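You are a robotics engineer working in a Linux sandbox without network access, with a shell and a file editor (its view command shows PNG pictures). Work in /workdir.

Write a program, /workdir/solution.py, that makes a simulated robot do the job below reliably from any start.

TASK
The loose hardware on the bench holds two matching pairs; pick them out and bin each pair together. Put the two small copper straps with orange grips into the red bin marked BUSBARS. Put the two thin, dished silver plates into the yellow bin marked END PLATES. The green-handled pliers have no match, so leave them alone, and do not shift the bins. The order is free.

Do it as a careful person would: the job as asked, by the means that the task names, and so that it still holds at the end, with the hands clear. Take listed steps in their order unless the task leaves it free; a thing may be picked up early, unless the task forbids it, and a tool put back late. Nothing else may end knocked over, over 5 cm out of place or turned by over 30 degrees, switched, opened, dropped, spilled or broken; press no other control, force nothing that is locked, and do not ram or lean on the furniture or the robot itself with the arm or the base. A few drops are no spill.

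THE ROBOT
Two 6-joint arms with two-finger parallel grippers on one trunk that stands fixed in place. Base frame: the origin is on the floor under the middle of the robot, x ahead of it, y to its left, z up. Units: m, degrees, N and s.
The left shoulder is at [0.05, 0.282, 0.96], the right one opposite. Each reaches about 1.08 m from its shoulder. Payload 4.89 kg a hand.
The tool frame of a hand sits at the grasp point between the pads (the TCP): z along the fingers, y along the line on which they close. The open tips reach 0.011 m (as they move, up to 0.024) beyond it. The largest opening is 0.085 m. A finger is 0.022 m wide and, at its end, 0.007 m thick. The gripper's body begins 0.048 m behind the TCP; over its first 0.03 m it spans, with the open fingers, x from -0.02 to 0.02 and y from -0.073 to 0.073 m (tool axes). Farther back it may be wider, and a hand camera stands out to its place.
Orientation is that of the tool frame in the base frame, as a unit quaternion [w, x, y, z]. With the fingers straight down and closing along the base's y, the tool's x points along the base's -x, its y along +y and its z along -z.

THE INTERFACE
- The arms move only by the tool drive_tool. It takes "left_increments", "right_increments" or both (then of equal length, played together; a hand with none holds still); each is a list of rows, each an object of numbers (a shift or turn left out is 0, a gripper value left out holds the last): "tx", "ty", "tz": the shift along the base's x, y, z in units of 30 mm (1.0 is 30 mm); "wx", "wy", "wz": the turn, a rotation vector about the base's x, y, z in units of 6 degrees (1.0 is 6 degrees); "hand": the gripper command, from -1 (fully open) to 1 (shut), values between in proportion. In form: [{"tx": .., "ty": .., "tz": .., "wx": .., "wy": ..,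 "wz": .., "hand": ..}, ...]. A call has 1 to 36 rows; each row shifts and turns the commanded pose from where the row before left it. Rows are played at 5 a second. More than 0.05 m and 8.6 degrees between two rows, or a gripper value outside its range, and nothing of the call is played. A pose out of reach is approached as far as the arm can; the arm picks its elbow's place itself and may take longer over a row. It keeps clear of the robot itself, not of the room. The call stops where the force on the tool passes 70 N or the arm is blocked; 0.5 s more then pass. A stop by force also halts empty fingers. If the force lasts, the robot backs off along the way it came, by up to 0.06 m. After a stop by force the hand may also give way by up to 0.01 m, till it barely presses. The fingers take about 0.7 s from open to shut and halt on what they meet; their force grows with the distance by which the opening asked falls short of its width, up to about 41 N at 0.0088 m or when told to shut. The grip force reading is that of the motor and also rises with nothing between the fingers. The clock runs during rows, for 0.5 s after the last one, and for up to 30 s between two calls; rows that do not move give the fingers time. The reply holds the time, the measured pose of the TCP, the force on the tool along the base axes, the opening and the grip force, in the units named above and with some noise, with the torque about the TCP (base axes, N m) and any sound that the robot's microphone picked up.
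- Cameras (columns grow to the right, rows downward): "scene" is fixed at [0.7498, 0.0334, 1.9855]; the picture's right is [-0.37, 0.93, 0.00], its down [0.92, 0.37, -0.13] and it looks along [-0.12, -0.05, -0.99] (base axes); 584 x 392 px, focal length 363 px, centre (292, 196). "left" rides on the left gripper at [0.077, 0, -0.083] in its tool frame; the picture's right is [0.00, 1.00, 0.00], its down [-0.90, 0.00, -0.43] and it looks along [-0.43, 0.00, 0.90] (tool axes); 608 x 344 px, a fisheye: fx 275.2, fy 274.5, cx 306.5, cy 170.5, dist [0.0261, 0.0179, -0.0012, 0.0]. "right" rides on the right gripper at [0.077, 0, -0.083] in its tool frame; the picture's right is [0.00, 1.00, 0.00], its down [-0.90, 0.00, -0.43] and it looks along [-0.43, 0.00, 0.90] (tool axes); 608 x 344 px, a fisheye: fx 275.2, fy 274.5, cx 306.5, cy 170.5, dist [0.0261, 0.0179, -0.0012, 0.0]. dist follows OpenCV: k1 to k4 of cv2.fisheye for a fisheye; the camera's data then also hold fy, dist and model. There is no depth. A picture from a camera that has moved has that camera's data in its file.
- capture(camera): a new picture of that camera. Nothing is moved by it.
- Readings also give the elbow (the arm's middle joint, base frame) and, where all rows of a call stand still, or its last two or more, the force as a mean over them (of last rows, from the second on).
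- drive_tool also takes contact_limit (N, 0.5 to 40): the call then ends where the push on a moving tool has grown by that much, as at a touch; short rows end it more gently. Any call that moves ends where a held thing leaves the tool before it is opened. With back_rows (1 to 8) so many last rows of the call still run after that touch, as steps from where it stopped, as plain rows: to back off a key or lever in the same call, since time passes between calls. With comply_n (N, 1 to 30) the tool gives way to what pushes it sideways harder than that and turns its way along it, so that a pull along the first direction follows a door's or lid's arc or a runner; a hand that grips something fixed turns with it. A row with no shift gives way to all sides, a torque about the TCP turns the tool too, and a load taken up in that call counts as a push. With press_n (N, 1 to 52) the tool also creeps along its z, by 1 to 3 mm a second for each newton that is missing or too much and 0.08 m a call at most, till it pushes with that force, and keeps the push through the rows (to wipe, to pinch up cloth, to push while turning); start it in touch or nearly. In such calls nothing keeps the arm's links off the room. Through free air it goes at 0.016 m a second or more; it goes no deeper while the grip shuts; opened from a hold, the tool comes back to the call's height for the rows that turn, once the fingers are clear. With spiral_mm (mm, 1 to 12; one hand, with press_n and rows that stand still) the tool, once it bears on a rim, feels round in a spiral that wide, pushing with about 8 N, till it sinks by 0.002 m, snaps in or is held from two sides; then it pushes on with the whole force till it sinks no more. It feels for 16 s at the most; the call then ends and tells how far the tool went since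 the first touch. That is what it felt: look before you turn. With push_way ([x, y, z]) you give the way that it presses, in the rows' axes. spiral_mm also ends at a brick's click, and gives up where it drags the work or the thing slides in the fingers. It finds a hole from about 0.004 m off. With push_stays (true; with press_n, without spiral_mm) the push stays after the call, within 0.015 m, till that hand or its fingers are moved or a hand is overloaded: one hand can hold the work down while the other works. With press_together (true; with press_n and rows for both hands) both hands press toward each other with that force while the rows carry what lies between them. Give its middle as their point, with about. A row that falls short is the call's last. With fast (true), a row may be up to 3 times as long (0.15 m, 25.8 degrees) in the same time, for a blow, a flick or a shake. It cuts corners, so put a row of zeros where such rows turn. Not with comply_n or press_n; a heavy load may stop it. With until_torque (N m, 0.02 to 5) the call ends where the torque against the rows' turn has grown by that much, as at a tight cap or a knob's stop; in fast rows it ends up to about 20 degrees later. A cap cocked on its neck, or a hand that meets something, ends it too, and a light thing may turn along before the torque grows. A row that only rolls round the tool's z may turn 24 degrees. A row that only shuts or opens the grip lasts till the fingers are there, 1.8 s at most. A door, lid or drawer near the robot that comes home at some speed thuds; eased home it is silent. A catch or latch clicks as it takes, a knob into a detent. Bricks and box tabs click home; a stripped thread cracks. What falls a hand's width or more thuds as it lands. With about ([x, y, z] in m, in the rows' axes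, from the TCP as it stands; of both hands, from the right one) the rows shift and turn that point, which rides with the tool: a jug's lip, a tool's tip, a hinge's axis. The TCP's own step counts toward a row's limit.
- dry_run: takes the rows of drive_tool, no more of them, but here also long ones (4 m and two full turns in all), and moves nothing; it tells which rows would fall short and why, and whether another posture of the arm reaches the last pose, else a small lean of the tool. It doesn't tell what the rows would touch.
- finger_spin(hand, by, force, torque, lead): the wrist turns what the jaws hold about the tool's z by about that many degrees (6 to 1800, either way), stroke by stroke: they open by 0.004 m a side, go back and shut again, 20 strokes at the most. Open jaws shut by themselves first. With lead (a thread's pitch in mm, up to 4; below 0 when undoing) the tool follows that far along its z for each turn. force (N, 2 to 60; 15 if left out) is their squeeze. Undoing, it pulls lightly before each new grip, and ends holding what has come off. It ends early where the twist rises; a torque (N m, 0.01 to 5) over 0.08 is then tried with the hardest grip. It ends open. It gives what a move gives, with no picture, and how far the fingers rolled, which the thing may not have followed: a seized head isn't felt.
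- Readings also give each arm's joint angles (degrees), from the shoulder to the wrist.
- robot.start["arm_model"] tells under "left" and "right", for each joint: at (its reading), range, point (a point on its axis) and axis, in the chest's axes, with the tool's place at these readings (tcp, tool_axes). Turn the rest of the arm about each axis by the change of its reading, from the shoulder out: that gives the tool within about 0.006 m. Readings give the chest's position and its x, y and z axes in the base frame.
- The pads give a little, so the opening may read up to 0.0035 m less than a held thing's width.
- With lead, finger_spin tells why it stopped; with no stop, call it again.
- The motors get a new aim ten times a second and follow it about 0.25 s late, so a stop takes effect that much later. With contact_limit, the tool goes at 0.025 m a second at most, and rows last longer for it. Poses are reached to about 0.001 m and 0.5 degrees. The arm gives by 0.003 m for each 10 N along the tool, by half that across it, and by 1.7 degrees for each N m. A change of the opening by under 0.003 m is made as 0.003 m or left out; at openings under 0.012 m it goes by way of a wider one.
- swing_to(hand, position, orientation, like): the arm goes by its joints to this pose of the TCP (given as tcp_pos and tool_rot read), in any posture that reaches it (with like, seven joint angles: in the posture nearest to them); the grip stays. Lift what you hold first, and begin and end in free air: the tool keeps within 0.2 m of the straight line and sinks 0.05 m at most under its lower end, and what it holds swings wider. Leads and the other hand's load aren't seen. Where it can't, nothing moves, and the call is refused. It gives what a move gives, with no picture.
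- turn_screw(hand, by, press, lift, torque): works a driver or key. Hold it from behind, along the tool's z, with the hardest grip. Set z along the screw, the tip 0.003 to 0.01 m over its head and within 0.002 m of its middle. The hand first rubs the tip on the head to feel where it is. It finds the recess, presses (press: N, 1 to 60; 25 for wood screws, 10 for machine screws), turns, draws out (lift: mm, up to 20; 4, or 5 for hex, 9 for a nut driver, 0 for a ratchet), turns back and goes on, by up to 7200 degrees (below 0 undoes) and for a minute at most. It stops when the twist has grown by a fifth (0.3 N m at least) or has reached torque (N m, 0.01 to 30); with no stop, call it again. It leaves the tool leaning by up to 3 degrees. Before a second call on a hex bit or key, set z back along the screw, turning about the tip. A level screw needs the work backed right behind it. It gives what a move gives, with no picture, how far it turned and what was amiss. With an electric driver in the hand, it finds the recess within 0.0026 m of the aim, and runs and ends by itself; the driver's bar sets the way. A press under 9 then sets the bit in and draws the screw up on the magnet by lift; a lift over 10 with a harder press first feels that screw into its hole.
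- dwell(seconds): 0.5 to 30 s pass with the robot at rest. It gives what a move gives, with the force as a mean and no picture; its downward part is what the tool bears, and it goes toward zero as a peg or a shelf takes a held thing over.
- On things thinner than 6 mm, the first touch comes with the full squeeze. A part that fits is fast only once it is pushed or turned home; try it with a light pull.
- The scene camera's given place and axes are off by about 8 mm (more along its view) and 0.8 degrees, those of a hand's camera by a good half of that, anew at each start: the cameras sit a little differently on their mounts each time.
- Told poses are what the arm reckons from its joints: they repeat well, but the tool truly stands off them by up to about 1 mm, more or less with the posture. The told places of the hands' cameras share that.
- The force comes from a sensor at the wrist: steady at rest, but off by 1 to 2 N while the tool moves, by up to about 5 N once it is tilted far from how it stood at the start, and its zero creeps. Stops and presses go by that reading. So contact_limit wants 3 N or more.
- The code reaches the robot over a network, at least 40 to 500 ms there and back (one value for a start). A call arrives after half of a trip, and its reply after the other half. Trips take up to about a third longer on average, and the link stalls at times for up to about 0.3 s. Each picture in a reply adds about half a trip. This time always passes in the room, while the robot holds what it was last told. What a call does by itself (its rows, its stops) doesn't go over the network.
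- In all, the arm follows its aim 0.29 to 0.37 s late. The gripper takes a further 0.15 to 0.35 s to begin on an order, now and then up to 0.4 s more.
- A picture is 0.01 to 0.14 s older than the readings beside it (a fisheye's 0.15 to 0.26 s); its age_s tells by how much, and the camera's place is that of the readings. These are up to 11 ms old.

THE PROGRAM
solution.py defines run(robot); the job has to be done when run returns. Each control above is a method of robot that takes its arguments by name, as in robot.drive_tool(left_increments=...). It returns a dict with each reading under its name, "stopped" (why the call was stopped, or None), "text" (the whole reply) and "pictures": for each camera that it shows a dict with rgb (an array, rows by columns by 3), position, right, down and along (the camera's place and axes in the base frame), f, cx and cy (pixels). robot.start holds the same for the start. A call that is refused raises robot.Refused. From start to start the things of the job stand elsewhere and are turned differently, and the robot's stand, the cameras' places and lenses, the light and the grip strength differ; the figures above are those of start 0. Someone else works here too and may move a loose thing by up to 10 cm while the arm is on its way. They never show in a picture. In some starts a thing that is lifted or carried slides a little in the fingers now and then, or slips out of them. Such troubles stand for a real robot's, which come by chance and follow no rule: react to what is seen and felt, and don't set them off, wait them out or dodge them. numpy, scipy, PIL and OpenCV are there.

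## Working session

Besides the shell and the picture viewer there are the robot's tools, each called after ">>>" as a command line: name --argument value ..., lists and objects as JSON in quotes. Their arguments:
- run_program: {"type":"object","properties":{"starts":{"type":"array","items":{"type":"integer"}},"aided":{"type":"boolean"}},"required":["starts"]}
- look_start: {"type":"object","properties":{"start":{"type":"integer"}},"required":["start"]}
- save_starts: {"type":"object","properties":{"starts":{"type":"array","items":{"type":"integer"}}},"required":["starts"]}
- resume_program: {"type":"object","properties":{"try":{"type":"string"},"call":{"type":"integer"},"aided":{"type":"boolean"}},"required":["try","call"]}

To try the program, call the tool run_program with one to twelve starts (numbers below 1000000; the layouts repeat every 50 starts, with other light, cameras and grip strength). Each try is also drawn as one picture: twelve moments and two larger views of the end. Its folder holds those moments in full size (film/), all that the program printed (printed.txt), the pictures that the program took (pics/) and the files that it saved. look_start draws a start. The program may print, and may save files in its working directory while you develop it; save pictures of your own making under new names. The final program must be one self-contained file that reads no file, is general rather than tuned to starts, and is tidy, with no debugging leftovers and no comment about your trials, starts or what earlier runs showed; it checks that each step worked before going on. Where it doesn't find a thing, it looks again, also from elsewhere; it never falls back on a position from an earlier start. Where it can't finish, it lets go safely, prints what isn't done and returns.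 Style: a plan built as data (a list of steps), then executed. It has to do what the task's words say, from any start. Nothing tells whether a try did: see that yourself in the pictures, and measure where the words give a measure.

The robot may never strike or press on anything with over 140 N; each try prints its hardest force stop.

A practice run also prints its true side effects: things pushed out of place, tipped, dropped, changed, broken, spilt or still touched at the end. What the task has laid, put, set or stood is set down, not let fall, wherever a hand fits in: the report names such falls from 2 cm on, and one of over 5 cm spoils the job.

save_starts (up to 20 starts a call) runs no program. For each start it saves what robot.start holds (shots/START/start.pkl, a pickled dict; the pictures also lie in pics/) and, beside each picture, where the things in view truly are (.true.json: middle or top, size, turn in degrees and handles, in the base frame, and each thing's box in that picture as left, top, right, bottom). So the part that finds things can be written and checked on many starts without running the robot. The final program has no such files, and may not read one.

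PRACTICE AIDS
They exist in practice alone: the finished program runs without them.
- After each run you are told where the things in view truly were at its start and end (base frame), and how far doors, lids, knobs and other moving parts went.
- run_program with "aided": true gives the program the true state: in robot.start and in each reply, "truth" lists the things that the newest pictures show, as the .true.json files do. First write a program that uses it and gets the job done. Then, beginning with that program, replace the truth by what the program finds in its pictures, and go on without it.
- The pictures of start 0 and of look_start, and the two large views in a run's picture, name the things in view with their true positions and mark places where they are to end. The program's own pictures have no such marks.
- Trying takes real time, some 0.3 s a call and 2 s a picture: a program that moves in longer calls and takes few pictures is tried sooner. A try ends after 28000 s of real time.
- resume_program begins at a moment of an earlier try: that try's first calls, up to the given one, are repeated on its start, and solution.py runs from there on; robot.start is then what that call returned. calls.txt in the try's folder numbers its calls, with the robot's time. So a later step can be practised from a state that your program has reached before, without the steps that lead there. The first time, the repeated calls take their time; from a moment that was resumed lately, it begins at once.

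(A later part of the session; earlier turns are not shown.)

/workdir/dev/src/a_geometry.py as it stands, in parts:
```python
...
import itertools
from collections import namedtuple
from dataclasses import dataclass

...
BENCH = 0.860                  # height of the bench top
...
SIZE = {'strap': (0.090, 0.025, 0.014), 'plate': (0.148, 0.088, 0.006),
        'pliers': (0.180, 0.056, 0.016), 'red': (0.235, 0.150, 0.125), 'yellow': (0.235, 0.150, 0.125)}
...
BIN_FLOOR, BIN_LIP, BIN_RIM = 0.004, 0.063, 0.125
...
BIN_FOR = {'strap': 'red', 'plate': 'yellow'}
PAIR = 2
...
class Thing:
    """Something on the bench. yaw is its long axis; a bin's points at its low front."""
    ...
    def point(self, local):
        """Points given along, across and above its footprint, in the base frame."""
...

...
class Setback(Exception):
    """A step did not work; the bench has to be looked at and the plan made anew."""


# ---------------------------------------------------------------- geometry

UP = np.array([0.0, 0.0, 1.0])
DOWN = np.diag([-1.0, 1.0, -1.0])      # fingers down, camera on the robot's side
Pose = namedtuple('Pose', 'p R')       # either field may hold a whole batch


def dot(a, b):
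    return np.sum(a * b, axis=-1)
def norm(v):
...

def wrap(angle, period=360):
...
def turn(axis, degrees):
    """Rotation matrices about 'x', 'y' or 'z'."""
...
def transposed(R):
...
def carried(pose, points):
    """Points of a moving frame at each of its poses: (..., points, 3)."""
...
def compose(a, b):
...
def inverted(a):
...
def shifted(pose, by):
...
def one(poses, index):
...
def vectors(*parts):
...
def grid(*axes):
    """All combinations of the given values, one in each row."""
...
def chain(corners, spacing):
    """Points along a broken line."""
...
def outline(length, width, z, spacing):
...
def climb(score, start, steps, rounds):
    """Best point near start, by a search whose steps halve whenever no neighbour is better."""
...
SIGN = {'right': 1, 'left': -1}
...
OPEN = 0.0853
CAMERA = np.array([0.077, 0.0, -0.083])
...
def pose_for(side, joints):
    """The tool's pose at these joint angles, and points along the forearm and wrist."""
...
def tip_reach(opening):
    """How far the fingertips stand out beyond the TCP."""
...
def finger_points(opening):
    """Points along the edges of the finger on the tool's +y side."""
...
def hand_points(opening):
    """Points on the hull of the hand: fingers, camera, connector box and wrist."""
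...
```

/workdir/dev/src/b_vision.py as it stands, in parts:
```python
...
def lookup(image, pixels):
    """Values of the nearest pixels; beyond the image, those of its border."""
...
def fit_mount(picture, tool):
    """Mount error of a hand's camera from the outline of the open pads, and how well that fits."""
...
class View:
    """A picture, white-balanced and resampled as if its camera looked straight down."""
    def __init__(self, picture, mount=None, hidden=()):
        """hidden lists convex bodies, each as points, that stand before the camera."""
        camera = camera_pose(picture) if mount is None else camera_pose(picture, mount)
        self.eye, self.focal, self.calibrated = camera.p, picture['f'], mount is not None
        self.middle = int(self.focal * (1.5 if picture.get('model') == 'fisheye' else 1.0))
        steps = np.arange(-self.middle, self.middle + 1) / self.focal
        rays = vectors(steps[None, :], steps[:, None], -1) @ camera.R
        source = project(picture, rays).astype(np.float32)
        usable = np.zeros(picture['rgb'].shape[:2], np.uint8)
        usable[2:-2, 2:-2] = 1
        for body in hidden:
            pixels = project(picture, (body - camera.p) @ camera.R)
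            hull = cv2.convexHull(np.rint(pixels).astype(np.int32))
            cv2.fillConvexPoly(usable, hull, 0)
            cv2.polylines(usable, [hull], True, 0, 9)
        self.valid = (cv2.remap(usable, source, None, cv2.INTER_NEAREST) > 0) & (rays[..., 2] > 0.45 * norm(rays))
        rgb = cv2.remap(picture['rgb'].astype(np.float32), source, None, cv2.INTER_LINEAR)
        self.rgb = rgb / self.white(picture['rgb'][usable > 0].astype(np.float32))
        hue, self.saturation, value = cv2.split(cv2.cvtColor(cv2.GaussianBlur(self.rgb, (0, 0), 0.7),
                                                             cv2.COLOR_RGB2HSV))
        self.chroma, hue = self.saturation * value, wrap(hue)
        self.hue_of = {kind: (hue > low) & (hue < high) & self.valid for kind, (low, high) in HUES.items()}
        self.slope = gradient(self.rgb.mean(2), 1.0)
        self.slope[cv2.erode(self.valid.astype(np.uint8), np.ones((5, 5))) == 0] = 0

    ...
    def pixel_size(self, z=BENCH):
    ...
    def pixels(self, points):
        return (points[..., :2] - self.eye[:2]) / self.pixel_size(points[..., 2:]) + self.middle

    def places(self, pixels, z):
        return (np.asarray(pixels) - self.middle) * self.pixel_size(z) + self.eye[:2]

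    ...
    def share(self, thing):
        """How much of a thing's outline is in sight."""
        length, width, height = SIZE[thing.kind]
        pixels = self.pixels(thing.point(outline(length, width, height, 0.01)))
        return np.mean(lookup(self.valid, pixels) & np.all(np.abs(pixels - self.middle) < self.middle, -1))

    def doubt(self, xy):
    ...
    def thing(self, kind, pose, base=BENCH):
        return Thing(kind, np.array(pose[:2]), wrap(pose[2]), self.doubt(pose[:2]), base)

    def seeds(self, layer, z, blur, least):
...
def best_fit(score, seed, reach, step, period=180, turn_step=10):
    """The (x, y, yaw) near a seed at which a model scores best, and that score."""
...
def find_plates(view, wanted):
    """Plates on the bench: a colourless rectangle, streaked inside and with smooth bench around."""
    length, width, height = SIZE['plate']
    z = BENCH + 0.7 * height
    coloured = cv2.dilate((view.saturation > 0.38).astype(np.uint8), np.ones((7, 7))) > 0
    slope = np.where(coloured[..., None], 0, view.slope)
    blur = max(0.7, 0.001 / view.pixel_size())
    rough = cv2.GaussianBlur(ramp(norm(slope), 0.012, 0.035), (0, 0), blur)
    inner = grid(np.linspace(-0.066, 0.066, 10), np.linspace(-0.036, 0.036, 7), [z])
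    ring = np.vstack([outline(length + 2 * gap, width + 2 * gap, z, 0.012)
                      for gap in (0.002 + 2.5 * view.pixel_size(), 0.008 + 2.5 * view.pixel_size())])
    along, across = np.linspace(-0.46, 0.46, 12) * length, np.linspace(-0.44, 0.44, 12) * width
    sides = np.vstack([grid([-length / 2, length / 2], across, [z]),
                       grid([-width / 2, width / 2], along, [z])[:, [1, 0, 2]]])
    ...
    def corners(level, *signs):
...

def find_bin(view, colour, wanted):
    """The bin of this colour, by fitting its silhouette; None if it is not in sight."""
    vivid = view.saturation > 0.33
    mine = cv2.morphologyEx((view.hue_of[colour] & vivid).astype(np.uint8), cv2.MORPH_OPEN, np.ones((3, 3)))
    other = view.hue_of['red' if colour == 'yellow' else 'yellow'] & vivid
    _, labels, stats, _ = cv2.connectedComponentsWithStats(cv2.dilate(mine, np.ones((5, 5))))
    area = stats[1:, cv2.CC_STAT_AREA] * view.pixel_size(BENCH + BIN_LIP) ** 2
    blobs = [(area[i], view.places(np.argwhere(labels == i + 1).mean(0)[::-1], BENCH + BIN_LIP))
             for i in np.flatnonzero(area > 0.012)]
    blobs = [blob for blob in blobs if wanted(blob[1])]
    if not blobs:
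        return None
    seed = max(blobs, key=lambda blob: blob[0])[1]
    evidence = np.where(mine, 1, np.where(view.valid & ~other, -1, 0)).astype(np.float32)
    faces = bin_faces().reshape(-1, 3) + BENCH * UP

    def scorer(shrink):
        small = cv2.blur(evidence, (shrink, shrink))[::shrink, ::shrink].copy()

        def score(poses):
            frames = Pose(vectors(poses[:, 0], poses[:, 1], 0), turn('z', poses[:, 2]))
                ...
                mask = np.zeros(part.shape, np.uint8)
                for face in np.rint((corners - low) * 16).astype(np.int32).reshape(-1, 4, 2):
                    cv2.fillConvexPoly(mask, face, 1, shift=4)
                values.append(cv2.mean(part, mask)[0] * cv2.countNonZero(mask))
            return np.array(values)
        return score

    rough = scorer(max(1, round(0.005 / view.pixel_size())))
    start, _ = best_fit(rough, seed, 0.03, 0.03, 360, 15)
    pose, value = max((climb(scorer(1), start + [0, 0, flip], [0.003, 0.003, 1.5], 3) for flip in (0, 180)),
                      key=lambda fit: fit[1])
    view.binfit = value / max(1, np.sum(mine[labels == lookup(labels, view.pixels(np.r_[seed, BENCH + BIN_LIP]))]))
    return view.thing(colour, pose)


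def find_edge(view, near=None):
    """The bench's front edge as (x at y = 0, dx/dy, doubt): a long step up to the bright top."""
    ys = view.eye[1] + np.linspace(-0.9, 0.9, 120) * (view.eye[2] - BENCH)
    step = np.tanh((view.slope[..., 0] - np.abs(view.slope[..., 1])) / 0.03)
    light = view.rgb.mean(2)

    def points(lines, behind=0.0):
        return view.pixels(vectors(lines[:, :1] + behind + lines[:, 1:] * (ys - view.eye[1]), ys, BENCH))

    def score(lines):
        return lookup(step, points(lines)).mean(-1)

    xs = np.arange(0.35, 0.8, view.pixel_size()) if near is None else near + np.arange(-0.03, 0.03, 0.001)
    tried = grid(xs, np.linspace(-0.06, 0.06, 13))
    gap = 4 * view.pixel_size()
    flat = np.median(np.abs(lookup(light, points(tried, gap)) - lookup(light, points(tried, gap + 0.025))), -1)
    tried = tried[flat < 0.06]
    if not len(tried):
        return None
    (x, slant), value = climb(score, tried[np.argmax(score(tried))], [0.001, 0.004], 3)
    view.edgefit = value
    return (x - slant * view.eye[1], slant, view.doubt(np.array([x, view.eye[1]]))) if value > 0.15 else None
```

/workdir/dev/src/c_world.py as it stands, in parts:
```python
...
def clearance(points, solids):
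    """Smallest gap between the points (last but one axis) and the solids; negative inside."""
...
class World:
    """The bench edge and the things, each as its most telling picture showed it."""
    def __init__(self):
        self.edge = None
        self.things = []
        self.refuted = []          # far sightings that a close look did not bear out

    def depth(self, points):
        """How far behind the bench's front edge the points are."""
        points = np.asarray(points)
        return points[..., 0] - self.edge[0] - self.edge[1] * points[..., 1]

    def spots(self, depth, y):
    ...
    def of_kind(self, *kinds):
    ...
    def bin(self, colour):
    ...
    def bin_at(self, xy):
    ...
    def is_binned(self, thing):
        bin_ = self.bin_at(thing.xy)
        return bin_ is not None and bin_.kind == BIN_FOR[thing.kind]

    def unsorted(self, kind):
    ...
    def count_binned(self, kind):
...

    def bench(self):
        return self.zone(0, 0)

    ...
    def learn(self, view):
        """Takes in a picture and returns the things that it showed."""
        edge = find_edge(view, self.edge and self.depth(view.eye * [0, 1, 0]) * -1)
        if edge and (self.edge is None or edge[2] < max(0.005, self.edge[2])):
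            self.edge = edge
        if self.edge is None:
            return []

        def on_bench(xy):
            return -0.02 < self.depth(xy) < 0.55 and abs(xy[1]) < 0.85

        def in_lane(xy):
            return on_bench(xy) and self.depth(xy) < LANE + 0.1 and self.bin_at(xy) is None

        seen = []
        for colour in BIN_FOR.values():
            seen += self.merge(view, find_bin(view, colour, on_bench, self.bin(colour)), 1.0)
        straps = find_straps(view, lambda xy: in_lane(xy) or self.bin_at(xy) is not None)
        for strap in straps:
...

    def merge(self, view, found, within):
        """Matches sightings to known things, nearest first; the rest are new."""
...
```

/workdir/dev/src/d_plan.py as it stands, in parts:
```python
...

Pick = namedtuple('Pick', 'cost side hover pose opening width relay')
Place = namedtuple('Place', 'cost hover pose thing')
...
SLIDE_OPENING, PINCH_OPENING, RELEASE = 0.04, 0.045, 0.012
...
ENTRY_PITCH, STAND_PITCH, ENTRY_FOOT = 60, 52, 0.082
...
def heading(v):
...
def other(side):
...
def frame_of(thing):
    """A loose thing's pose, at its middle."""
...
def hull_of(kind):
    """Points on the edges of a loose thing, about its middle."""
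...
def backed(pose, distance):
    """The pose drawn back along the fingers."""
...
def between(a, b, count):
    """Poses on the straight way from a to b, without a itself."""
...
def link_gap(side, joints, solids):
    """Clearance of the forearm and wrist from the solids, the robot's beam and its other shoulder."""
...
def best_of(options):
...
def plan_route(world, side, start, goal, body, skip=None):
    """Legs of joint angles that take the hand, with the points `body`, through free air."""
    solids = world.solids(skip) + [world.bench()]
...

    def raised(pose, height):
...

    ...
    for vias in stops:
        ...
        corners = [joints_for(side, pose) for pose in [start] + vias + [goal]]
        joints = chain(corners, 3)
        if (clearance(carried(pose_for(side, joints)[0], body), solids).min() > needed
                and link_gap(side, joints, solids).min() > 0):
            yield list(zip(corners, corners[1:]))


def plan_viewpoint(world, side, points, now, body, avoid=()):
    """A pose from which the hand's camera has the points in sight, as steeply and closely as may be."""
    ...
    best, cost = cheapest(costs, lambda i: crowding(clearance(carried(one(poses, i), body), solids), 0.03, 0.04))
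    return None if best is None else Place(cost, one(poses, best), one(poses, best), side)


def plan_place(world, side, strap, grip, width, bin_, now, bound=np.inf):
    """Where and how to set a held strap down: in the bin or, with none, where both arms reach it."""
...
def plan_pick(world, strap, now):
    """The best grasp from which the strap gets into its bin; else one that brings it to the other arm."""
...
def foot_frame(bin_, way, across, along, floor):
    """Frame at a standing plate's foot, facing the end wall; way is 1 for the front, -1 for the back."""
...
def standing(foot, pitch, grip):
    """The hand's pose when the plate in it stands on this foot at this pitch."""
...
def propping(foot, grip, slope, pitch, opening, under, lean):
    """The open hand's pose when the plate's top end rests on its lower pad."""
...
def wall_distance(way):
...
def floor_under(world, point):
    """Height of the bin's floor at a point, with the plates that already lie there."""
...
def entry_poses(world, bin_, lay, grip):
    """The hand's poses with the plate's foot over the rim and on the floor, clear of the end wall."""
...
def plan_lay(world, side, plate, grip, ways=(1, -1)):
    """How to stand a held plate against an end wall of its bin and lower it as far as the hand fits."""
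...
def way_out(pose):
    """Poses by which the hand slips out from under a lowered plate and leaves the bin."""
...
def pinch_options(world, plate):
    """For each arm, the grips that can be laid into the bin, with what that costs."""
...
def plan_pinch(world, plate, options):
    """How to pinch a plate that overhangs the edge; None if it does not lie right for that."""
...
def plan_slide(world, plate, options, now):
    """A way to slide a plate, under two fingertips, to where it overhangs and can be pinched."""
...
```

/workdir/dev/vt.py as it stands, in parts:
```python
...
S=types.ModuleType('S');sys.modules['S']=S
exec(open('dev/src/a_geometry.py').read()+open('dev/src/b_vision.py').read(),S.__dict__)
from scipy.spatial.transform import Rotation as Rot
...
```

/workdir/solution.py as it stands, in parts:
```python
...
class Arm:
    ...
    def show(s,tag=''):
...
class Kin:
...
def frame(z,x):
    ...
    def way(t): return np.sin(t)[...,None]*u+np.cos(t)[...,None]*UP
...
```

```bash
cd /workdir; python - <<'EOF'
import re
p='dev/src/b_vision.py'; s=open(p).read()
s=s.replace("""        self.middle = int(self.focal * (1.5 if picture.get('model') == 'fisheye' else 1.0))
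        steps = np.arange(-self.middle, self.middle + 1) / self.focal
        rays = vectors(steps[None, :], steps[:, None], -1) @ camera.R
""","""        half = int(self.focal * (1.5 if picture.get('model') == 'fisheye' else 1.0))
        self.nadir = half - self.focal * camera.R[:2, 2] / max(-camera.R[2, 2], 0.8)
        steps = (np.arange(2 * half)[:, None] - self.nadir) / self.focal
        rays = vectors(steps[None, :, 0], steps[:, None, 1], -1) @ camera.R
""")
s=s.replace("""        rgb = cv2.remap(picture['rgb'].astype(np.float32), source, None, cv2.INTER_LINEAR)
""","""        self.valid[[0, -1]] = self.valid[:, [0, -1]] = False
        rgb = cv2.remap(picture['rgb'].astype(np.float32), source, None, cv2.INTER_LINEAR)
""")
s=s.replace("self.pixel_size(points[..., 2:]) + self.middle","self.pixel_size(points[..., 2:]) + self.nadir")
s=s.replace("(np.asarray(pixels) - self.middle)","(np.asarray(pixels) - self.nadir)")
s=s.replace("""        pixels = self.pixels(thing.point(outline(length, width, height, 0.01)))
        return np.mean(lookup(self.valid, pixels) & np.all(np.abs(pixels - self.middle) < self.middle, -1))
""","""        return lookup(self.valid, self.pixels(thing.point(outline(length, width, height, 0.01)))).mean()
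""")
s=s.replace("""        return Thing(kind, np.array(pose[:2]), wrap(pose[2]), self.doubt(pose[:2]), base)
""","""        thing = Thing(kind, np.array(pose[:2]), wrap(pose[2]), base=base)
        thing.doubt = self.doubt(thing.xy) / np.clip(self.share(thing) / 0.85, 0.1, 1) ** 2
        return thing
""")
s=s.replace('''def find_bin(view, colour, wanted):
    """The bin of this colour, by fitting its silhouette; None if it is not in sight."""''','''def find_bins(view, colour, wanted, known=None):
    """The bin of this colour, if enough of it is in sight, by fitting its silhouette."""''')
s=s.replace("""    if not blobs:
        return None
""","""    if not blobs:
        return []
""")
s=s.replace("""    start, _ = best_fit(rough, seed, 0.03, 0.03, 360, 15)
    pose, value = max((climb(scorer(1), start + [0, 0, flip], [0.003, 0.003, 1.5], 3) for flip in (0, 180)),
                      key=lambda fit: fit[1])
    view.binfit = value / max(1, np.sum(mine[labels == lookup(labels, view.pixels(np.r_[seed, BENCH + BIN_LIP]))]))
    return view.thing(colour, pose)
""","""    if known and known.doubt < 0.006:
        starts = [climb(rough, [*known.xy, known.yaw], [0.012, 0.012, 6], 2)[0]]
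    else:
        starts = best_fit(rough, seed, 0.03, 0.03, 360, 15)[0] + np.array([[0, 0, 0], [0, 0, 180]])
    pose, _ = max((climb(scorer(1), start, [0.003, 0.003, 1.5], 3) for start in starts), key=lambda fit: fit[1])
    bin_ = view.thing(colour, pose)
    return [bin_] if view.share(bin_) > 0.55 else []
""")
s=s.replace("    view.edgefit = value\n","")
open(p,'w').write(s)

p='dev/src/c_world.py'; s=open(p).read()
s=s.replace("find_bin(view","find_bins(view")
s=s.replace("""        self.edge = None
""","""        self.edge = (0.4, 0.0, np.inf)     # x at y = 0, dx/dy, doubt; a cautious guess until it is seen
""")
s=s.replace("""        edge = find_edge(view, self.edge and self.depth(view.eye * [0, 1, 0]) * -1)
        if edge and (self.edge is None or edge[2] < max(0.005, self.edge[2])):
            self.edge = edge
        if self.edge is None:
            return []
""","""        edge = find_edge(view, self.spots(0, view.eye[1])[0] if self.knows_edge() else None)
        if edge and edge[2] < max(0.004, self.edge[2]):
            self.edge = edge
        if not self.knows_edge():
            return []
""")
s=s.replace("""    def depth(self, points):""","""    def knows_edge(self):
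        return np.isfinite(self.edge[2])

    def depth(self, points):""")
open(p,'w').write(s)

p='dev/src/d_plan.py'; s=open(p).read()
s=s.replace("""Pick = namedtuple('Pick',""","""Viewpoint = namedtuple('Viewpoint', 'cost side pose')
Pick = namedtuple('Pick',""")
s=s.replace("Place(cost, one(poses, best), one(poses, best), side)","Viewpoint(cost, side, one(poses, best))")
s=s.replace("""        joints = chain(corners, 3)
        if (clearance(carried(pose_for(side, joints)[0], body), solids).min() > needed
                and link_gap(side, joints, solids).min() > 0):
            yield list(zip(corners, corners[1:]))
""","""        joints = chain(corners, 1)
        poses = pose_for(side, joints)[0]
        if (clearance(carried(one(poses, np.s_[::3]), body), solids).min() > needed
                and link_gap(side, joints, solids).min() > min(0, link_gap(side, joints[0], solids) - 0.005)):
            yield poses
""")
s=s.replace('''"""Legs of joint angles that take the hand, with the points `body`, through free air."""''','''"""Ways, as closely spaced poses, that take the hand with the points `body` through free air."""''')
open(p,'w').write(s)
EOF
cat > dev/src/e_arm.py <<'EOF'
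# ---------------------------------------------------------------- driving an arm

ROW_KEYS = ('tx', 'ty', 'tz', 'wx', 'wy', 'wz')
ROW_SHIFT, ROW_TURN, MOST_ROWS = 0.03, 6, 36
Load = namedtuple('Load', 'thing grip width source')     # grip: its pose in the hand; source: how it was taken


def gap_between(a, b):
    """Distance and angle between two poses."""
    cosine = (np.sum(a.R * b.R, axis=(-1, -2)) - 1) / 2
    return norm(a.p - b.p), np.degrees(np.arccos(np.clip(cosine, -1, 1)))


def is_near(a, b, distance, angle):
    return all(np.less(gap_between(a, b), (distance, angle)))


def thinned(poses, step, angle):
    """Evenly spaced poses of a closely spaced way, at most a step and an angle apart, without its first."""
    shifts, turns = gap_between(one(poses, np.s_[1:]), one(poses, np.s_[:-1]))
    gone = np.append(0, np.cumsum(np.maximum(shifts / step, turns / angle)))
    marks = np.linspace(0, gone[-1], int(gone[-1]) + 2)[1:]
    return one(poses, np.minimum(np.searchsorted(gone, marks - 1e-9), len(gone) - 1))


class Arm:
    """One arm: its readings, what it holds, its way back to free air, and moves that check themselves."""

    def __init__(self, robot, side):
        self.robot, self.side = robot, side
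        self.load = None
        self.way_back = []
        self.mount, self.mount_score = np.zeros(4), 0
        self.read(robot.start)
        self.aim = self.pose

    def read(self, reply):
        rotation = Rotation.from_quat(np.roll(reply[f'{self.side}_tool_rot'], -1))
        self.pose = Pose(np.array(reply[f'{self.side}_tcp_pos']), rotation.as_matrix())
        self.joints = np.delete(reply[f'{self.side}_joint angles'], 2)
        self.opening = reply[f'{self.side}_gripper_width']
        return reply['stopped']

    def rows_to(self, poses):
        p, R = np.vstack([self.aim.p, poses.p]), np.concatenate([[self.aim.R], poses.R])
        turns = Rotation.from_matrix(R[1:] @ transposed(R[:-1])).as_rotvec(degrees=True)
        return [dict(zip(ROW_KEYS, map(float, row)))
                for row in np.hstack([np.diff(p, axis=0) / ROW_SHIFT, turns / ROW_TURN])]

    def play(self, rows, **options):
        return self.read(self.robot.drive_tool(**{f'{self.side}_increments': rows}, **options))

    def can_follow(self, poses):
        some = np.unique(np.linspace(0, len(poses.p) - 1, MOST_ROWS).astype(int))
        reply = self.robot.dry_run(**{f'{self.side}_increments': self.rows_to(one(poses, some))})
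        return 'fall short' not in reply['text']

    def follow(self, poses, opening=None, **options):
        """Drives through the poses and returns why it stopped early, if it did."""
        hand = {} if opening is None else {'hand': max(-1.0, float(1 - 2 * opening / OPEN))}
        for first in range(0, len(poses.p), MOST_ROWS):
            some = one(poses, np.s_[first:first + MOST_ROWS])
            stopped = self.play([{**row, **hand} for row in self.rows_to(some)], **options)
            self.aim = one(some, -1)
            if not stopped and not is_near(self.aim, self.pose, 0.012, 4):
                self.wait()
                if not is_near(self.aim, self.pose, 0.012, 4):
                    raise Setback(f'the {self.side} arm fell short of its aim')
            self.aim = self.pose
            self.check_load(stopped)
            if stopped:
                return stopped
        return None

    def move(self, goal, step=0.035, limit=None, opening=None):
        """Goes straight to the goal. With a limit, it stops at a touch and says whether there was one."""
        options = {'contact_limit': limit} if limit else {}
        for _ in range(3):
            distance, angle = gap_between(self.aim, goal)
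            count = int(max(distance / step, angle / min(7, 400 * step))) + 1
            stopped = self.follow(between(self.aim, goal, count), opening, **options)
            if not stopped:
                return False
            if 'left the tool' not in stopped:
                break
        if limit:
            return True
        raise Setback(f'the {self.side} arm was stopped on its way')

    def approach(self, goal, limit=5):
        """Goes gently to a goal that should be free."""
        if self.move(goal, 0.01, limit):
            raise Setback(f'the {self.side} hand met something unexpected')

    def touch(self, expected, early, late, limit=3):
        """Feels straight down for a touch near the expected pose; returns how much higher it came."""
        if not self.move(shifted(expected, -late * UP), 0.002, limit):
            raise Setback(f'the {self.side} hand found nothing where it should have touched')
        higher = self.pose.p[2] - expected.p[2]
        if higher > early:
            raise Setback(f'the {self.side} hand touched something too early')
        return higher

    def drag(self, poses, force):
        """Follows the poses at the height at which the fingertips press with this force."""
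        poses = Pose(np.column_stack([poses.p[:, :2], np.full(len(poses.p), self.aim.p[2])]), poses.R)
        rows, still = self.rows_to(poses), [{'tx': 0.0}] * 3
        for first in range(0, len(rows), MOST_ROWS - len(still)):
            stopped = self.play(still + rows[first:first + MOST_ROWS - len(still)], press_n=force)
            self.aim = self.pose
            if stopped:
                break

    def grip(self, opening):
        if abs(opening - self.opening) > 0.002:
            self.play([{'hand': max(-1.0, float(1 - 2 * opening / OPEN))}])

    def take(self, load):
        self.grip(0)
        if abs(self.opening - load.width) > 0.004:
            raise Setback(f'the fingers closed to {self.opening * 1000:.0f} mm, not on the {load.thing.kind}')
        self.load = load

    def release(self, opening):
        self.load = None
        self.grip(opening)

    def check_load(self, stopped):
        if self.load and (self.opening < self.load.width / 2 or 'left the tool' in (stopped or '')):
            self.wait()
            if self.opening < self.load.width / 2:
                load, self.load = self.load, None
                raise Slip(load.thing)

    def wait(self):
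        self.read(self.robot.dwell(seconds=0.5))

    def withdraw(self):
        while self.way_back:
            self.move(self.way_back[0], 0.02)
            self.way_back.pop(0)

    def body(self):
        """Points on the hand and its load, in the tool's frame."""
        hand = hand_points(self.opening)
        return np.vstack([hand, carried(self.load.grip, hull_of(self.load.thing.kind))]) if self.load else hand

    def view(self):
        """What the hand's camera shows, apart from the hand and its load."""
        self.wait()
        picture = self.robot.capture(camera=self.side)['pictures'][self.side]
        if self.opening > OPEN - 0.001:
            mount, score = fit_mount(picture, self.pose)
            if score > self.mount_score:
                self.mount, self.mount_score = mount, score
        finger = finger_points(self.opening)
        tip = finger[:, 2] - tip_reach(self.opening)
        parts = [part * [1, s, 1] for part in (finger[tip > -0.039], finger[tip < -0.03]) for s in (1, -1)]
        parts.append(grid([-0.02, 0.02], [-0.05, 0, 0.05], [-0.048, -0.07]))
        if self.load:
            parts.append(carried(self.load.grip, hull_of(self.load.thing.kind) * [1.15, 1.3, 1.5]))
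        return View(picture, self.mount, [carried(self.pose, part) for part in parts])


EOF
cat > dev/src/f_job.py <<'EOF'
# ---------------------------------------------------------------- the job

Step = namedtuple('Step', 'action thing')
ROUNDS = 10
TRUSTED = 0.0055               # doubt up to which a thing needs no closer look
PRESS = 12                     # force with which the fingertips slide a plate


def park_pose(side):
    return Pose(np.array([0.35, -0.58 * SIGN[side], 1.22]), DOWN)


def has_moved(thing, earlier, distance, angle):
    period = 180 if thing.kind in BIN_FOR else 360
    return norm(thing.xy - earlier.xy) > distance or abs(wrap(thing.yaw - earlier.yaw, period)) > angle


def correction(thing, earlier):
    """The motion that takes a thing from where it was believed to be to where it is."""
    R = turn('z', wrap(thing.yaw - earlier.yaw, 180))
    return Pose(thing.point([0, 0, 0]) - R @ earlier.point([0, 0, 0]), R)


def required(plan, what):
    if not plan:
        raise Setback(f'found no way to {what}')
    return plan


class Job:
    """Looks at the bench, makes a list of steps and works through it, until nothing is left to do."""

    def __init__(self, robot):
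        self.robot = robot
        self.arms = {side: Arm(robot, side) for side in SIGN}
        self.world = World()
        self.setbacks = Counter()
        self.viewpoints = []

    # -------- moving

    def joints(self):
        return {side: arm.joints for side, arm in self.arms.items()}

    def holder(self):
        return next((arm for arm in self.arms.values() if arm.load), None)

    def travel(self, arm, goal):
        arm.withdraw()
        if is_near(arm.pose, goal, 0.02, 7):
            if not is_near(arm.pose, goal, 0.002, 1):
                arm.move(goal)
            return
        ways = plan_route(self.world, arm.side, arm.pose, goal, arm.body(), arm.load and arm.load.thing)
        for poses in (thinned(way, 0.03, 6) for way in itertools.islice(ways, 8)):
            if arm.can_follow(poses):
                arm.follow(poses)
                arm.wait()
                if not is_near(arm.pose, goal, 0.012, 4):
                    raise Setback(f'the {arm.side} arm was stopped on its way')
                return
        raise Setback(f'found no free way for the {arm.side} arm')

    def park(self, arm):
        self.travel(arm, park_pose(arm.side))
        arm.grip(OPEN)

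    def reach(self, side, pose, opening=OPEN):
        """Brings an empty hand to a pose in free air, with the other arm out of the way."""
        self.park(self.arms[other(side)])
        arm = self.arms[side]
        arm.withdraw()
        arm.grip(opening)
        self.travel(arm, pose)
        return arm

    # -------- looking

    def look(self, arm):
        return self.world.learn(arm.view())

    def look_at(self, points, avoid=()):
        """Looks at the points with whichever hand does it best; returns the things seen."""
        viewpoint = best_of(plan_viewpoint(self.world, side, points, self.joints(), hand_points(OPEN), avoid)
                            for side in SIGN)
        return self.look(self.reach(viewpoint.side, viewpoint.pose)) if viewpoint else []

    def inspect(self, thing):
        """Looks closely at a thing and, if it is not there, around it from two other places."""
        length, width, height = SIZE[thing.kind]
        tried = []
        for margin in (0.04, 0.2, 0.2):
            seen = self.look_at(thing.point(outline(length + margin, width + margin, height, 0.04)), tried)
            if thing in seen and thing.doubt < (TRUSTED if margin < 0.1 else 2 * TRUSTED):
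                return True
            tried += [carried(arm.pose, CAMERA[None])[0] for arm in self.arms.values()]
        self.world.refute(thing)
        return False

    def find_again(self, thing):
        if not self.inspect(thing):
            raise Setback(f'the {thing.kind} is not where it was')

    def confirm(self, arm, thing, distance, angle):
        """Whether the hand's camera shows the thing where it was believed to be."""
        earlier = replace(thing)
        if thing in self.look(arm):
            return not has_moved(thing, earlier, distance, angle)
        self.find_again(thing)
        return False

    def survey(self):
        """An overview, a close look at all that is uncertain, and a search for whatever is missing."""
        world = self.world
        for arm in self.arms.values():
            self.park(arm)
        world.learn(View(self.robot.capture(camera='scene')['pictures']['scene']))
        patches = [(depth, y) for depth in (0.12, 0.38) for y in (0, 0.3, -0.3, 0.6, -0.6)]
        looked = set()
        while True:
            unsure = [thing for thing in world.things if thing.doubt > TRUSTED and thing not in looked
                      and not world.is_binned(thing)]
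            if unsure:
                looked.add(unsure[0])
                self.inspect(unsure[0])
            elif world.missing() and patches:
                self.look_at(Thing('patch', world.spots(*patches.pop(0)), 0).point(outline(0.26, 0.34, 0, 0.05)))
            else:
                break

    # -------- straps

    def pick(self, strap):
        for _ in range(5):
            pick = required(plan_pick(self.world, strap, self.joints()), 'grasp a strap')
            arm, planned = self.reach(pick.side, pick.hover), replace(strap)
            if not self.confirm(arm, strap, 0.005, 4):
                continue
            hover, pose = (compose(correction(strap, planned), pose) for pose in (pick.hover, pick.pose))
            load = Load(strap, compose(inverted(pose), frame_of(strap)), pick.width, pick)
            arm.move(hover, opening=pick.opening)
            arm.way_back = [hover]
            arm.approach(pose)
            if self.confirm(arm, strap, 0.01, 12):
                arm.take(load)
                arm.withdraw()
                return
        raise Setback('the strap does not stay in one place')

    def set_down(self, strap, aside=False):
        """Sets the held strap into its bin, or aside on the bench if only the other arm gets it there."""
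        arm = self.holder()
        bin_ = None if aside or arm.load.source.relay else self.world.bin(BIN_FOR['strap'])
        for _ in range(3):
            place = required(plan_place(self.world, arm.side, strap, arm.load.grip, arm.load.width, bin_,
                                        self.joints()), 'set the strap down')
            self.travel(arm, place.hover)
            planned = bin_ and replace(bin_)
            self.look(arm)
            if not bin_ or not has_moved(bin_, planned, 0.005, 3):
                break
        else:
            raise Setback('the red bin does not stay in one place')
        arm.way_back = [place.hover]
        arm.approach(backed(place.pose, 0.015))
        if not arm.move(place.pose, 0.002, 3):
            arm.touch(place.pose, 0.015, 0.008)
        strap.xy, strap.yaw, strap.doubt, strap.base = astuple(place.thing)[1:]
        arm.release(arm.load.width + RELEASE)
        arm.withdraw()

    # -------- plates

    def slide(self, plate):
        """Slides the plate to the edge, again if need be, until it lies right for a pinch."""
        world = self.world
        options = required(pinch_options(world, plate), 'lay a plate into its bin')
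        for done in range(6):
            pinch = plan_pinch(world, plate, options)
            if pinch and pinch.cost < options[0][0] + 2.5 + done:
                return
            slide = plan_slide(world, plate, options, self.joints())
            if pinch and (not slide or slide.cost > pinch.cost - 1):
                return
            path = required(slide, 'slide a plate to the edge').path
            planned = [replace(thing) for thing in world.things]
            self.look_at(carried(one(path, np.s_[::8]), outline(0.16, 0.2, 0, 0.1)).reshape(-1, 3))
            if len(planned) != len(world.things) or any(has_moved(*pair, 0.006, 5) for pair in zip(world.things, planned)):
                slide = required(plan_slide(world, plate, options, self.joints()), 'slide a plate to the edge')
                planned = [replace(thing) for thing in world.things]
            arm, planned = self.reach(slide.side, slide.hover), planned[world.things.index(plate)]
            self.confirm(arm, plate, 0.006, 5)
            if has_moved(plate, planned, 0.008, 5):
                continue
            pose = compose(correction(plate, planned), slide.pose)
            arm.move(shifted(pose, (slide.hover.p - pose.p)[2] * UP), opening=SLIDE_OPENING)
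            arm.way_back = [arm.pose]
            arm.approach(shifted(pose, 0.014 * UP))
            if not self.confirm(arm, plate, 0.008, 8):
                continue
            arm.touch(pose, 0.005, 0.005, 4)
            arm.drag(thinned(slide.path, 0.008, 3), PRESS)
            moved = compose(compose(arm.pose, inverted(pose)), frame_of(plate))
            plate.xy, plate.yaw, plate.doubt = moved.p[:2], heading(moved.R[:, 0]), 0.01
            arm.way_back = [shifted(arm.pose, height * UP) for height in (0.015, 0.12)]
            arm.withdraw()
            arm.grip(OPEN)
            self.confirm(arm, plate, 0.03, 30)
        raise Setback('the plate does not come to lie at the edge')

    def pinch(self, plate):
        pinch = required(plan_pinch(self.world, plate, pinch_options(self.world, plate)), 'pinch a plate')
        above = shifted(pinch.approach, 0.12 * UP)
        arm = self.reach(pinch.side, above, PINCH_OPENING)
        self.look(arm)
        arm.way_back = [above]
        arm.approach(pinch.approach, 8)
        arm.way_back = [pinch.approach, above]
        arm.approach(pinch.pose)
        arm.take(Load(plate, pinch.grip, SIZE['plate'][2], pinch))
        arm.way_back = [shifted(pinch.pose, 0.11 * UP)]
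        arm.withdraw()

    def lay(self, plate):
        """Stands the held plate on the bin's floor by an end wall, then lowers it on the opened hand."""
        arm, world = self.holder(), self.world
        bin_, grip = world.bin(BIN_FOR['plate']), arm.load.grip
        for _ in range(3):
            lay = required(plan_lay(world, arm.side, plate, grip), 'lay the plate into its bin')
            above, entered = entry_poses(world, bin_, lay, grip)
            self.travel(arm, above)
            planned = replace(bin_)
            self.look(arm)
            if not has_moved(bin_, planned, 0.005, 3):
                break
        else:
            raise Setback('the yellow bin does not stay in one place')
        above, entered = entry_poses(world, bin_, lay, grip)
        arm.move(above)
        arm.way_back = [above]
        arm.approach(shifted(entered, 0.025 * UP), 4)
        longer = arm.touch(entered, 0.025, 0.012) / np.sin(np.radians(ENTRY_PITCH))
        grip = shifted(grip, longer * grip.R[:, 0])
        along = wall_distance(lay.way) - 0.005
        floor = floor_under(world, bin_.point([lay.way * along, lay.across, 0]))
        foot = foot_frame(bin_, lay.way, lay.across, along, floor)
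        stood = standing(foot, STAND_PITCH, grip)
        arm.way_back = [shifted(entered, 0.03 * UP), above]
        arm.move(shifted(arm.pose, 0.008 * UP))
        arm.approach(shifted(stood, 0.008 * UP), 4)
        foot = shifted(foot, arm.touch(stood, 0.012, 0.012) * UP)
        lying = bin_.point([lay.way * (along - SIZE['plate'][0] / 2), lay.across, floor])
        plate.xy, plate.yaw, plate.doubt, plate.base = lying[:2], bin_.yaw, 0.01, lying[2]
        arm.release(0.02)
        for stage in lay.stages:
            arm.way_back = way_out(arm.pose)
            arm.move(propping(foot, grip, *stage), 0.005, opening=stage[2])
        clear, *arm.way_back = way_out(arm.pose)
        arm.move(clear, 0.004)
        arm.withdraw()

    # -------- the plan and its execution

    def check(self, thing):
        """Looks whether the thing lies where it was put."""
        if thing.kind == 'plate':
            bin_ = self.world.bin('yellow')
            self.look_at(bin_.point(outline(0.235, 0.15, 0.1, 0.04)))
            return
        self.find_again(thing)

    def make_plan(self):
        actions = {'strap': (self.pick, self.set_down, self.check),
                   'plate': (self.slide, self.pinch, self.lay, self.check)}
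        things = [thing for kind, colour in BIN_FOR.items() if self.world.bin(colour)
                  for thing in self.world.unsorted(kind)]
        things.sort(key=lambda thing: (self.setbacks[thing], thing.kind == 'plate', self.world.depth(thing.xy)))
        return [Step(action, thing) for thing in things for action in actions[thing.kind]]

    def let_go(self):
        """Gets both hands into free air, with whatever they hold set back on the bench."""
        for arm in self.arms.values():
            arm.withdraw()
        arm = self.holder()
        if arm and arm.load.thing.kind == 'strap':
            self.set_down(arm.load.thing, aside=True)
        elif arm:
            pinch = arm.load.source
            self.travel(arm, shifted(pinch.pose, 0.11 * UP))
            arm.move(shifted(pinch.pose, -0.005 * UP), 0.005, 4)
            arm.load.thing.doubt = 0.02
            arm.release(PINCH_OPENING)
            arm.way_back = [pinch.approach, shifted(pinch.approach, 0.12 * UP)]
            arm.withdraw()

    def work(self):
        for _ in range(ROUNDS):
            step = None
            try:
                self.let_go()
                self.survey()
                plan = self.make_plan()
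                if not plan:
                    return
                for step in plan:
                    step.action(step.thing)
            except Setback as setback:
                print(f'Starting over: {setback}.')
                if isinstance(setback, Slip):
                    self.world.things.remove(setback.thing)
                if step:
                    self.setbacks[step.thing] += 1


def run(robot):
    job = Job(robot)
    job.work()
    print({kind: job.world.count_binned(kind) for kind in BIN_FOR})
EOF
python - <<'EOF'
p='/workdir/dev/src/a_geometry.py'; s=open(p).read()
s=s.replace("from collections import namedtuple\nfrom dataclasses import dataclass","from collections import Counter, namedtuple\nfrom dataclasses import astuple, dataclass, replace")
s=s.replace('''the plan made anew."""

''','''the plan made anew."""


class Slip(Setback):
    """A thing has left the fingers, and its place is unknown."""

    def __init__(self, thing):
        super().__init__(f'the {thing.kind} slipped out of the fingers')
        self.thing = thing

''')
open(p,'w').write(s)
p='/workdir/dev/src/c_world.py'; s=open(p).read()
s=s.replace("bin_.kind == BIN_FOR[thing.kind]","bin_.kind == BIN_FOR.get(thing.kind)")
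s=s.replace("""    def bench(self):""","""    def missing(self):
        \"\"\"Whether any thing that the task names has yet to be found.\"\"\"
        return any(len(self.of_kind(kind)) < (PAIR if kind in BIN_FOR else 1) for kind in SIZE)

    def refute(self, thing):
        self.things.remove(thing)
        self.refuted.append(thing)

    def bench(self):""")
open(p,'w').write(s)
EOF
cat > dev/debug.py <<'EOF'


# ======================= development wrapper =======================
import pickle, time, traceback
np.set_printoptions(suppress=True, precision=3, linewidth=200)
_G = dict(truth=[], n=0, t=0, all={})
def _conv(ts):
    L = []
    for t in ts:
        k = {'copper busbar': 'strap', 'pliers': 'pliers', 'end plate': 'plate', 'parts bin': 'bin'}.get(t['name'], t['name'])
        L.append((k, np.array(t['centre']), t['yaw'] - (90 if k == 'bin' else 0), t.get('tilt', 0)))
    return L
class _Robot:
    def __init__(s, r): s.r = r; s.start = r.start
    def __getattr__(s, name):
        def call(**kw):
            rep = getattr(s.r, name)(**kw); _G['n'] += 1
            if 't' in rep: _G['t'] = rep['t']
            if name == 'capture':
                _G['truth'] = rep.get('truth', []); _G['cam'] = kw['camera']; _G['pic'] = _G.get('pic', 0) + 1
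            if rep.get('stopped'): print('      [%d] stop: %s' % (_G['n'], rep['stopped'][:90]))
            if name == 'dry_run' and 'fall short' in rep['text']: print('      [%d] dry: %s' % (_G['n'], rep['text'][:200]))
            return rep
        return call
_View_init = View.__init__
def _vi(self, picture, mount=None, hidden=()):
    _View_init(self, picture, mount, hidden)
    self.dbg = dict(picture={k: v for k, v in picture.items() if k != 'rgb'}, mount=mount, hidden=hidden, truth=_G['truth'], call=_G['n'], cam=_G['cam'])
View.__init__ = _vi
_learn = World.learn
_LOG = []
def _dl(self, view):
    job = _G['job']; arm = job.arms.get(view.dbg['cam'])
    view.dbg.update(edge=self.edge, things=[astuple(t) for t in self.things], stage=_G.get('stage'),
                    tool=arm and tuple(arm.pose), opening=arm and arm.opening, load=arm and arm.load and (arm.load.thing.kind, tuple(arm.load.grip)))
    _LOG.append(view.dbg)
    T = _conv(_G['truth']); t0 = time.process_time()
    if USE_TRUTH and view.calibrated:
        e = find_edge(view, self.spots(0, view.eye[1])[0] if self.knows_edge() else None)
        if e and e[2] < max(0.004, self.edge[2]): self.edge = e
        seen = []; held = arm.load and carried(arm.pose, arm.load.grip.p[None])[0]
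        for kind in SIZE:
            F = []
            for k, c, yaw, tilt in T:
                if k == 'bin' and kind in ('red', 'yellow'):
                    o = self.bin(kind)
                    if o is None or norm(o.xy - c[:2]) > 0.11: continue
                elif k != kind: continue
                if c[2] > BENCH + 0.04 and k != 'bin': continue
                inb = k != 'bin' and self.bin_at(c[:2])
                if k == 'plate' and inb: continue
                F.append(Thing(kind, c[:2].copy(), yaw, 0.003, BENCH + (BIN_FLOOR if inb else 0)))
            seen += self.merge(view, F, 0.14)
    else:
        seen = _learn(self, view)
    out = []
    for t in seen:
        c = [x for x in T if x[0] == (t.kind if t.kind not in ('red', 'yellow') else 'bin')]
        c = min(c, key=lambda x: norm(x[1][:2] - t.xy), default=None)
        if c is not None and norm(c[1][:2] - t.xy) < 0.08:
            e = (t.xy - c[1][:2]) * 1000
            out.append('%s(%.3f,%.3f,%.0f e%.0f,%.0f,%.0f d%.1f)' % (t.kind, *t.xy, t.yaw, *e, wrap(t.yaw - c[2], 180 if t.kind in BIN_FOR else 360), t.doubt * 1000))
        else: out.append('%s(%.3f,%.3f,%.0f %sd%.1f)' % (t.kind, *t.xy, t.yaw, 'NOTRUTH ' if T else '', t.doubt * 1000))
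    print('    [%d] look %s h%.2f edge %.3f/%.3f %s cpu%.1f' % (_G['n'], view.dbg['cam'], view.eye[2] - BENCH, *self.edge[:2], ' '.join(out), time.process_time() - t0))
    if arm and arm.load and T:
        want = compose(arm.pose, arm.load.grip); c = [x for x in T if x[0] == arm.load.thing.kind]
        c = min(c, key=lambda x: norm(x[1] - want.p), default=None)
        if c is not None: print('        in hand: off (tool axes, mm)', ((c[1] - want.p) @ arm.pose.R * 1000).round(1), 'yaw', c[2], 'want %.0f' % heading(want.R[:, 0]), 'tilt', c[3], 'want %.0f' % np.degrees(np.arccos(abs(want.R[2, 2]))))
    return seen
World.learn = _dl
def _trace(cls, name):
    f = getattr(cls, name)
    def g(self, *a, **k):
        th = a[0] if a and isinstance(a[0], Thing) else None
        print('[%d] t=%.0f %s %s' % (_G['n'], _G['t'], name, '%s %s %.0f' % (th.kind, th.xy, th.yaw) if th else ''))
        _G['stage'] = name
        return f(self, *a, **k)
    setattr(cls, name, g)
for _n in 'survey pick set_down slide pinch lay check inspect'.split(): _trace(Job, _n)
def _timed(name, show):
    f = globals()[name]
    def g(*a, **k):
        t0 = time.process_time(); r = f(*a, **k)
        print('    %s %s cpu%.1f' % (name, show(r) if r else r, time.process_time() - t0)); return r
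    globals()[name] = g
_lean = lambda p: np.degrees(np.arccos(np.clip(-p.R[2, 2], -1, 1)))
_timed('plan_pick', lambda r: '%s cost %.2f w %.3f op %.3f lean %.0f relay %s' % (r.side, r.cost, r.width, r.opening, _lean(r.pose), r.relay))
_timed('plan_slide', lambda r: '%s cost %.2f len %.2f to %s turn %.0f' % (r.side, r.cost, norm(np.diff(r.path.p, axis=0)).sum(), r.path.p[-1, :2], heading((r.path.R[-1] @ r.path.R[0].T)[:, 0])))
_timed('plan_pinch', lambda r: '%s cost %.2f psi %.0f from %s grip %s' % (r.side, r.cost, heading(r.pose.R[:, 2]), r.approach.p - r.pose.p, r.grip.p))
_touch = Arm.touch
def _dt(self, *a, **k):
    try: r = _touch(self, *a, **k)
    finally: print('    [%d] touch %.1f mm' % (_G['n'], (self.pose.p[2] - a[0].p[2]) * 1000))
    return r
Arm.touch = _dt
_take = Arm.take
def _dk(self, load):
    try: _take(self, load)
    finally: print('    [%d] take opening %.4f' % (_G['n'], self.opening))
Arm.take = _dk
_ji = Job.__init__
def _dj(self, robot): _ji(self, robot); _G['job'] = self
Job.__init__ = _dj
_run = run
def run(robot):
    try: _run(_Robot(robot))
    except Exception: traceback.print_exc(file=__import__('sys').stdout)
    print('end t=%.0f calls %d pics %d cpu %.0f' % (_G['t'], _G['n'], _G.get('pic', 0), time.process_time()))
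    pickle.dump(_LOG, open('views.pkl', 'wb'))
EOF
cat > dev/build.sh <<'EOF'
#!/bin/bash
# build.sh final | debug | truth
cd /workdir
cat dev/src/[a-z]_*.py > solution.py
case $1 in
 debug) echo "USE_TRUTH = False" >> solution.py; cat dev/debug.py >> solution.py;;
 truth) echo "USE_TRUTH = True" >> solution.py; cat dev/debug.py >> solution.py;;
esac
python -c "import ast;ast.parse(open('/workdir/solution.py').read())" && wc -l solution.py
EOF
chmod +x dev/build.sh; dev/build.sh truth; tail -c 200 dev/src/d_plan.py | cat -A | tail -4; python -m pyflakes solution.py 2>&1 | head
```

```text
1710 solution.py
            slides.append(Slide(cost + effort(side, pose, now), side, hover, pose, compose(frames(best), fingers)))$
    return best_of(slides)$
$
$
python3.13: No module named pyflakes
```

>>> run_program --starts '[0]' --aided true

```text
start 0: the program ran to its end; ended at 21 s after 12 calls; force stops 0; side effects: none; picture: runs/018_start0/film.png
truly, at the start (base frame, m): copper busbar middle [0.795, 0.319, 0.867], turned 110.0 degrees; parts bin middle [0.929, 0.102, 0.922], turned 4.0 degrees; copper busbar middle [0.624, -0.133, 0.867], turned -110.0 degrees; end plate middle [0.695, 0.086, 0.863], turned -169.0 degrees; parts bin middle [0.92, -0.131, 0.922], turned -90.0 degrees; end plate middle [0.754, -0.321, 0.863], turned -103.0 degrees
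truly, at the end (base frame, m): copper busbar middle [0.795, 0.319, 0.867], turned 110.0 degrees; parts bin middle [0.929, 0.102, 0.922], turned 4.0 degrees; copper busbar middle [0.624, -0.133, 0.867], turned -110.0 degrees; end plate middle [0.695, 0.086, 0.863], turned -169.0 degrees; parts bin middle [0.92, -0.131, 0.922], turned -90.0 degrees; end plate middle [0.754, -0.321, 0.863], turned -103.0 degrees; tester mode dial middle [1.105, 0.012, 0.918], turned to 0.0 degrees (shut 0.0, open 100.0); tester power switch middle [1.105, 0.078, 0.918], turned to 0.0 degrees (shut 0.0, open 90.0); tester start button middle [1.105, -0.051, 0.913], slid to -0.0 (shut 0.0, open 0.005)
truly, parts that move: tester mode dial turns from 0 (shut) to 100 (open) degrees: 0 at the start, 0 to 0 on the way, 0 at the end; tester power switch turns from 0 (shut) to 90 (open) degrees: 0 at the start, 0 to 0 on the way, 0 at the end; tester start button slides from 0 (shut) to 5 (open) mm: -0 at the start, -0 to -0 on the way, -0 at the end
[0] t=0 survey 
    [7] look scene h1.13 edge 0.581/0.007 red(0.919,0.093,-86 e-10,-9,0 d17.9) yellow(0.908,-0.138,-180 e-12,-7,0 d18.0) strap(0.613,-0.139,72 e-11,-6,2 d18.0) strap(0.787,0.312,108 e-8,-7,-2 d18.2) plate(0.685,0.080,10 e-10,-6,-1 d17.8) plate(0.743,-0.326,77 e-11,-5,-0 d18.4) plate(0.702,0.423,-0 NOTRUTH d18.6) pliers(0.716,0.433,0 NOTRUTH d18.6) cpu0.9
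[7] t=10 inspect red [0.919 0.093] -86
Traceback (most recent call last):
  File "solution.py", line 1707, in run
    try: _run(_Robot(robot))
         ~~~~^^^^^^^^^^^^^^^
  File "solution.py", line 1599, in run
    job.work()
    ~~~~~~~~^^
  File "solution.py", line 1583, in work
    self.survey()
    ~~~~~~~~~~~^^
  File "solution.py", line 1678, in g
    return f(self, *a, **k)
  File "solution.py", line 1407, in survey
    self.inspect(unsure[0])
    ~~~~~~~~~~~~^^^^^^^^^^^
  File "solution.py", line 1678, in g
    return f(self, *a, **k)
  File "solution.py", line 1375, in inspect
    seen = self.look_at(thing.point(outline(length + margin, width + margin, height, 0.04)), tried)
  File "solution.py", line 1368, in look_at
    return self.look(self.reach(viewpoint.side, viewpoint.pose)) if viewpoint else []
           ~~~~~~~~~^^^^^^^^^^^^^^^^^^^^^^^^^^^^^^^^^^^^^^^^^^^^
  File "solution.py", line 1362, in look
    return self.world.learn(arm.view())
           ~~~~~~~~~~~~~~~~^^^^^^^^^^^^
  File "solution.py", line 1638, in _dl
    T = _conv(_G['truth']); t0 = time.process_time()
  File "solution.py", line 1612, in _conv
    L.append((k, np.array(t['centre']), t['yaw'] - (90 if k == 'bin' else 0), t.get('tilt', 0)))
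                                        ~^^^^^^^
KeyError: 'yaw'
end t=21 calls 12 pics 2 cpu 3
```

```bash
cd /workdir; python - <<'EOF'
p='/workdir/dev/debug.py'; s=open(p).read()
s=s.replace("    for t in ts:\n        k =","    for t in ts:\n        if 'yaw' not in t: continue\n        k =")
open(p,'w').write(s)
p='/workdir/dev/src/b_vision.py'; s=open(p).read()
s=s.replace("""    coloured = cv2.dilate((view.saturation > 0.38).astype(np.uint8), np.ones((7, 7))) > 0
""","""    coloured = (view.saturation > 0.38) | view.hue_of['pliers'] & (view.saturation > 0.15)
    coloured = cv2.dilate(coloured.astype(np.uint8), np.ones((7, 7))) > 0
""")
open(p,'w').write(s)
EOF
dev/build.sh truth
```

```text
1712 solution.py
```

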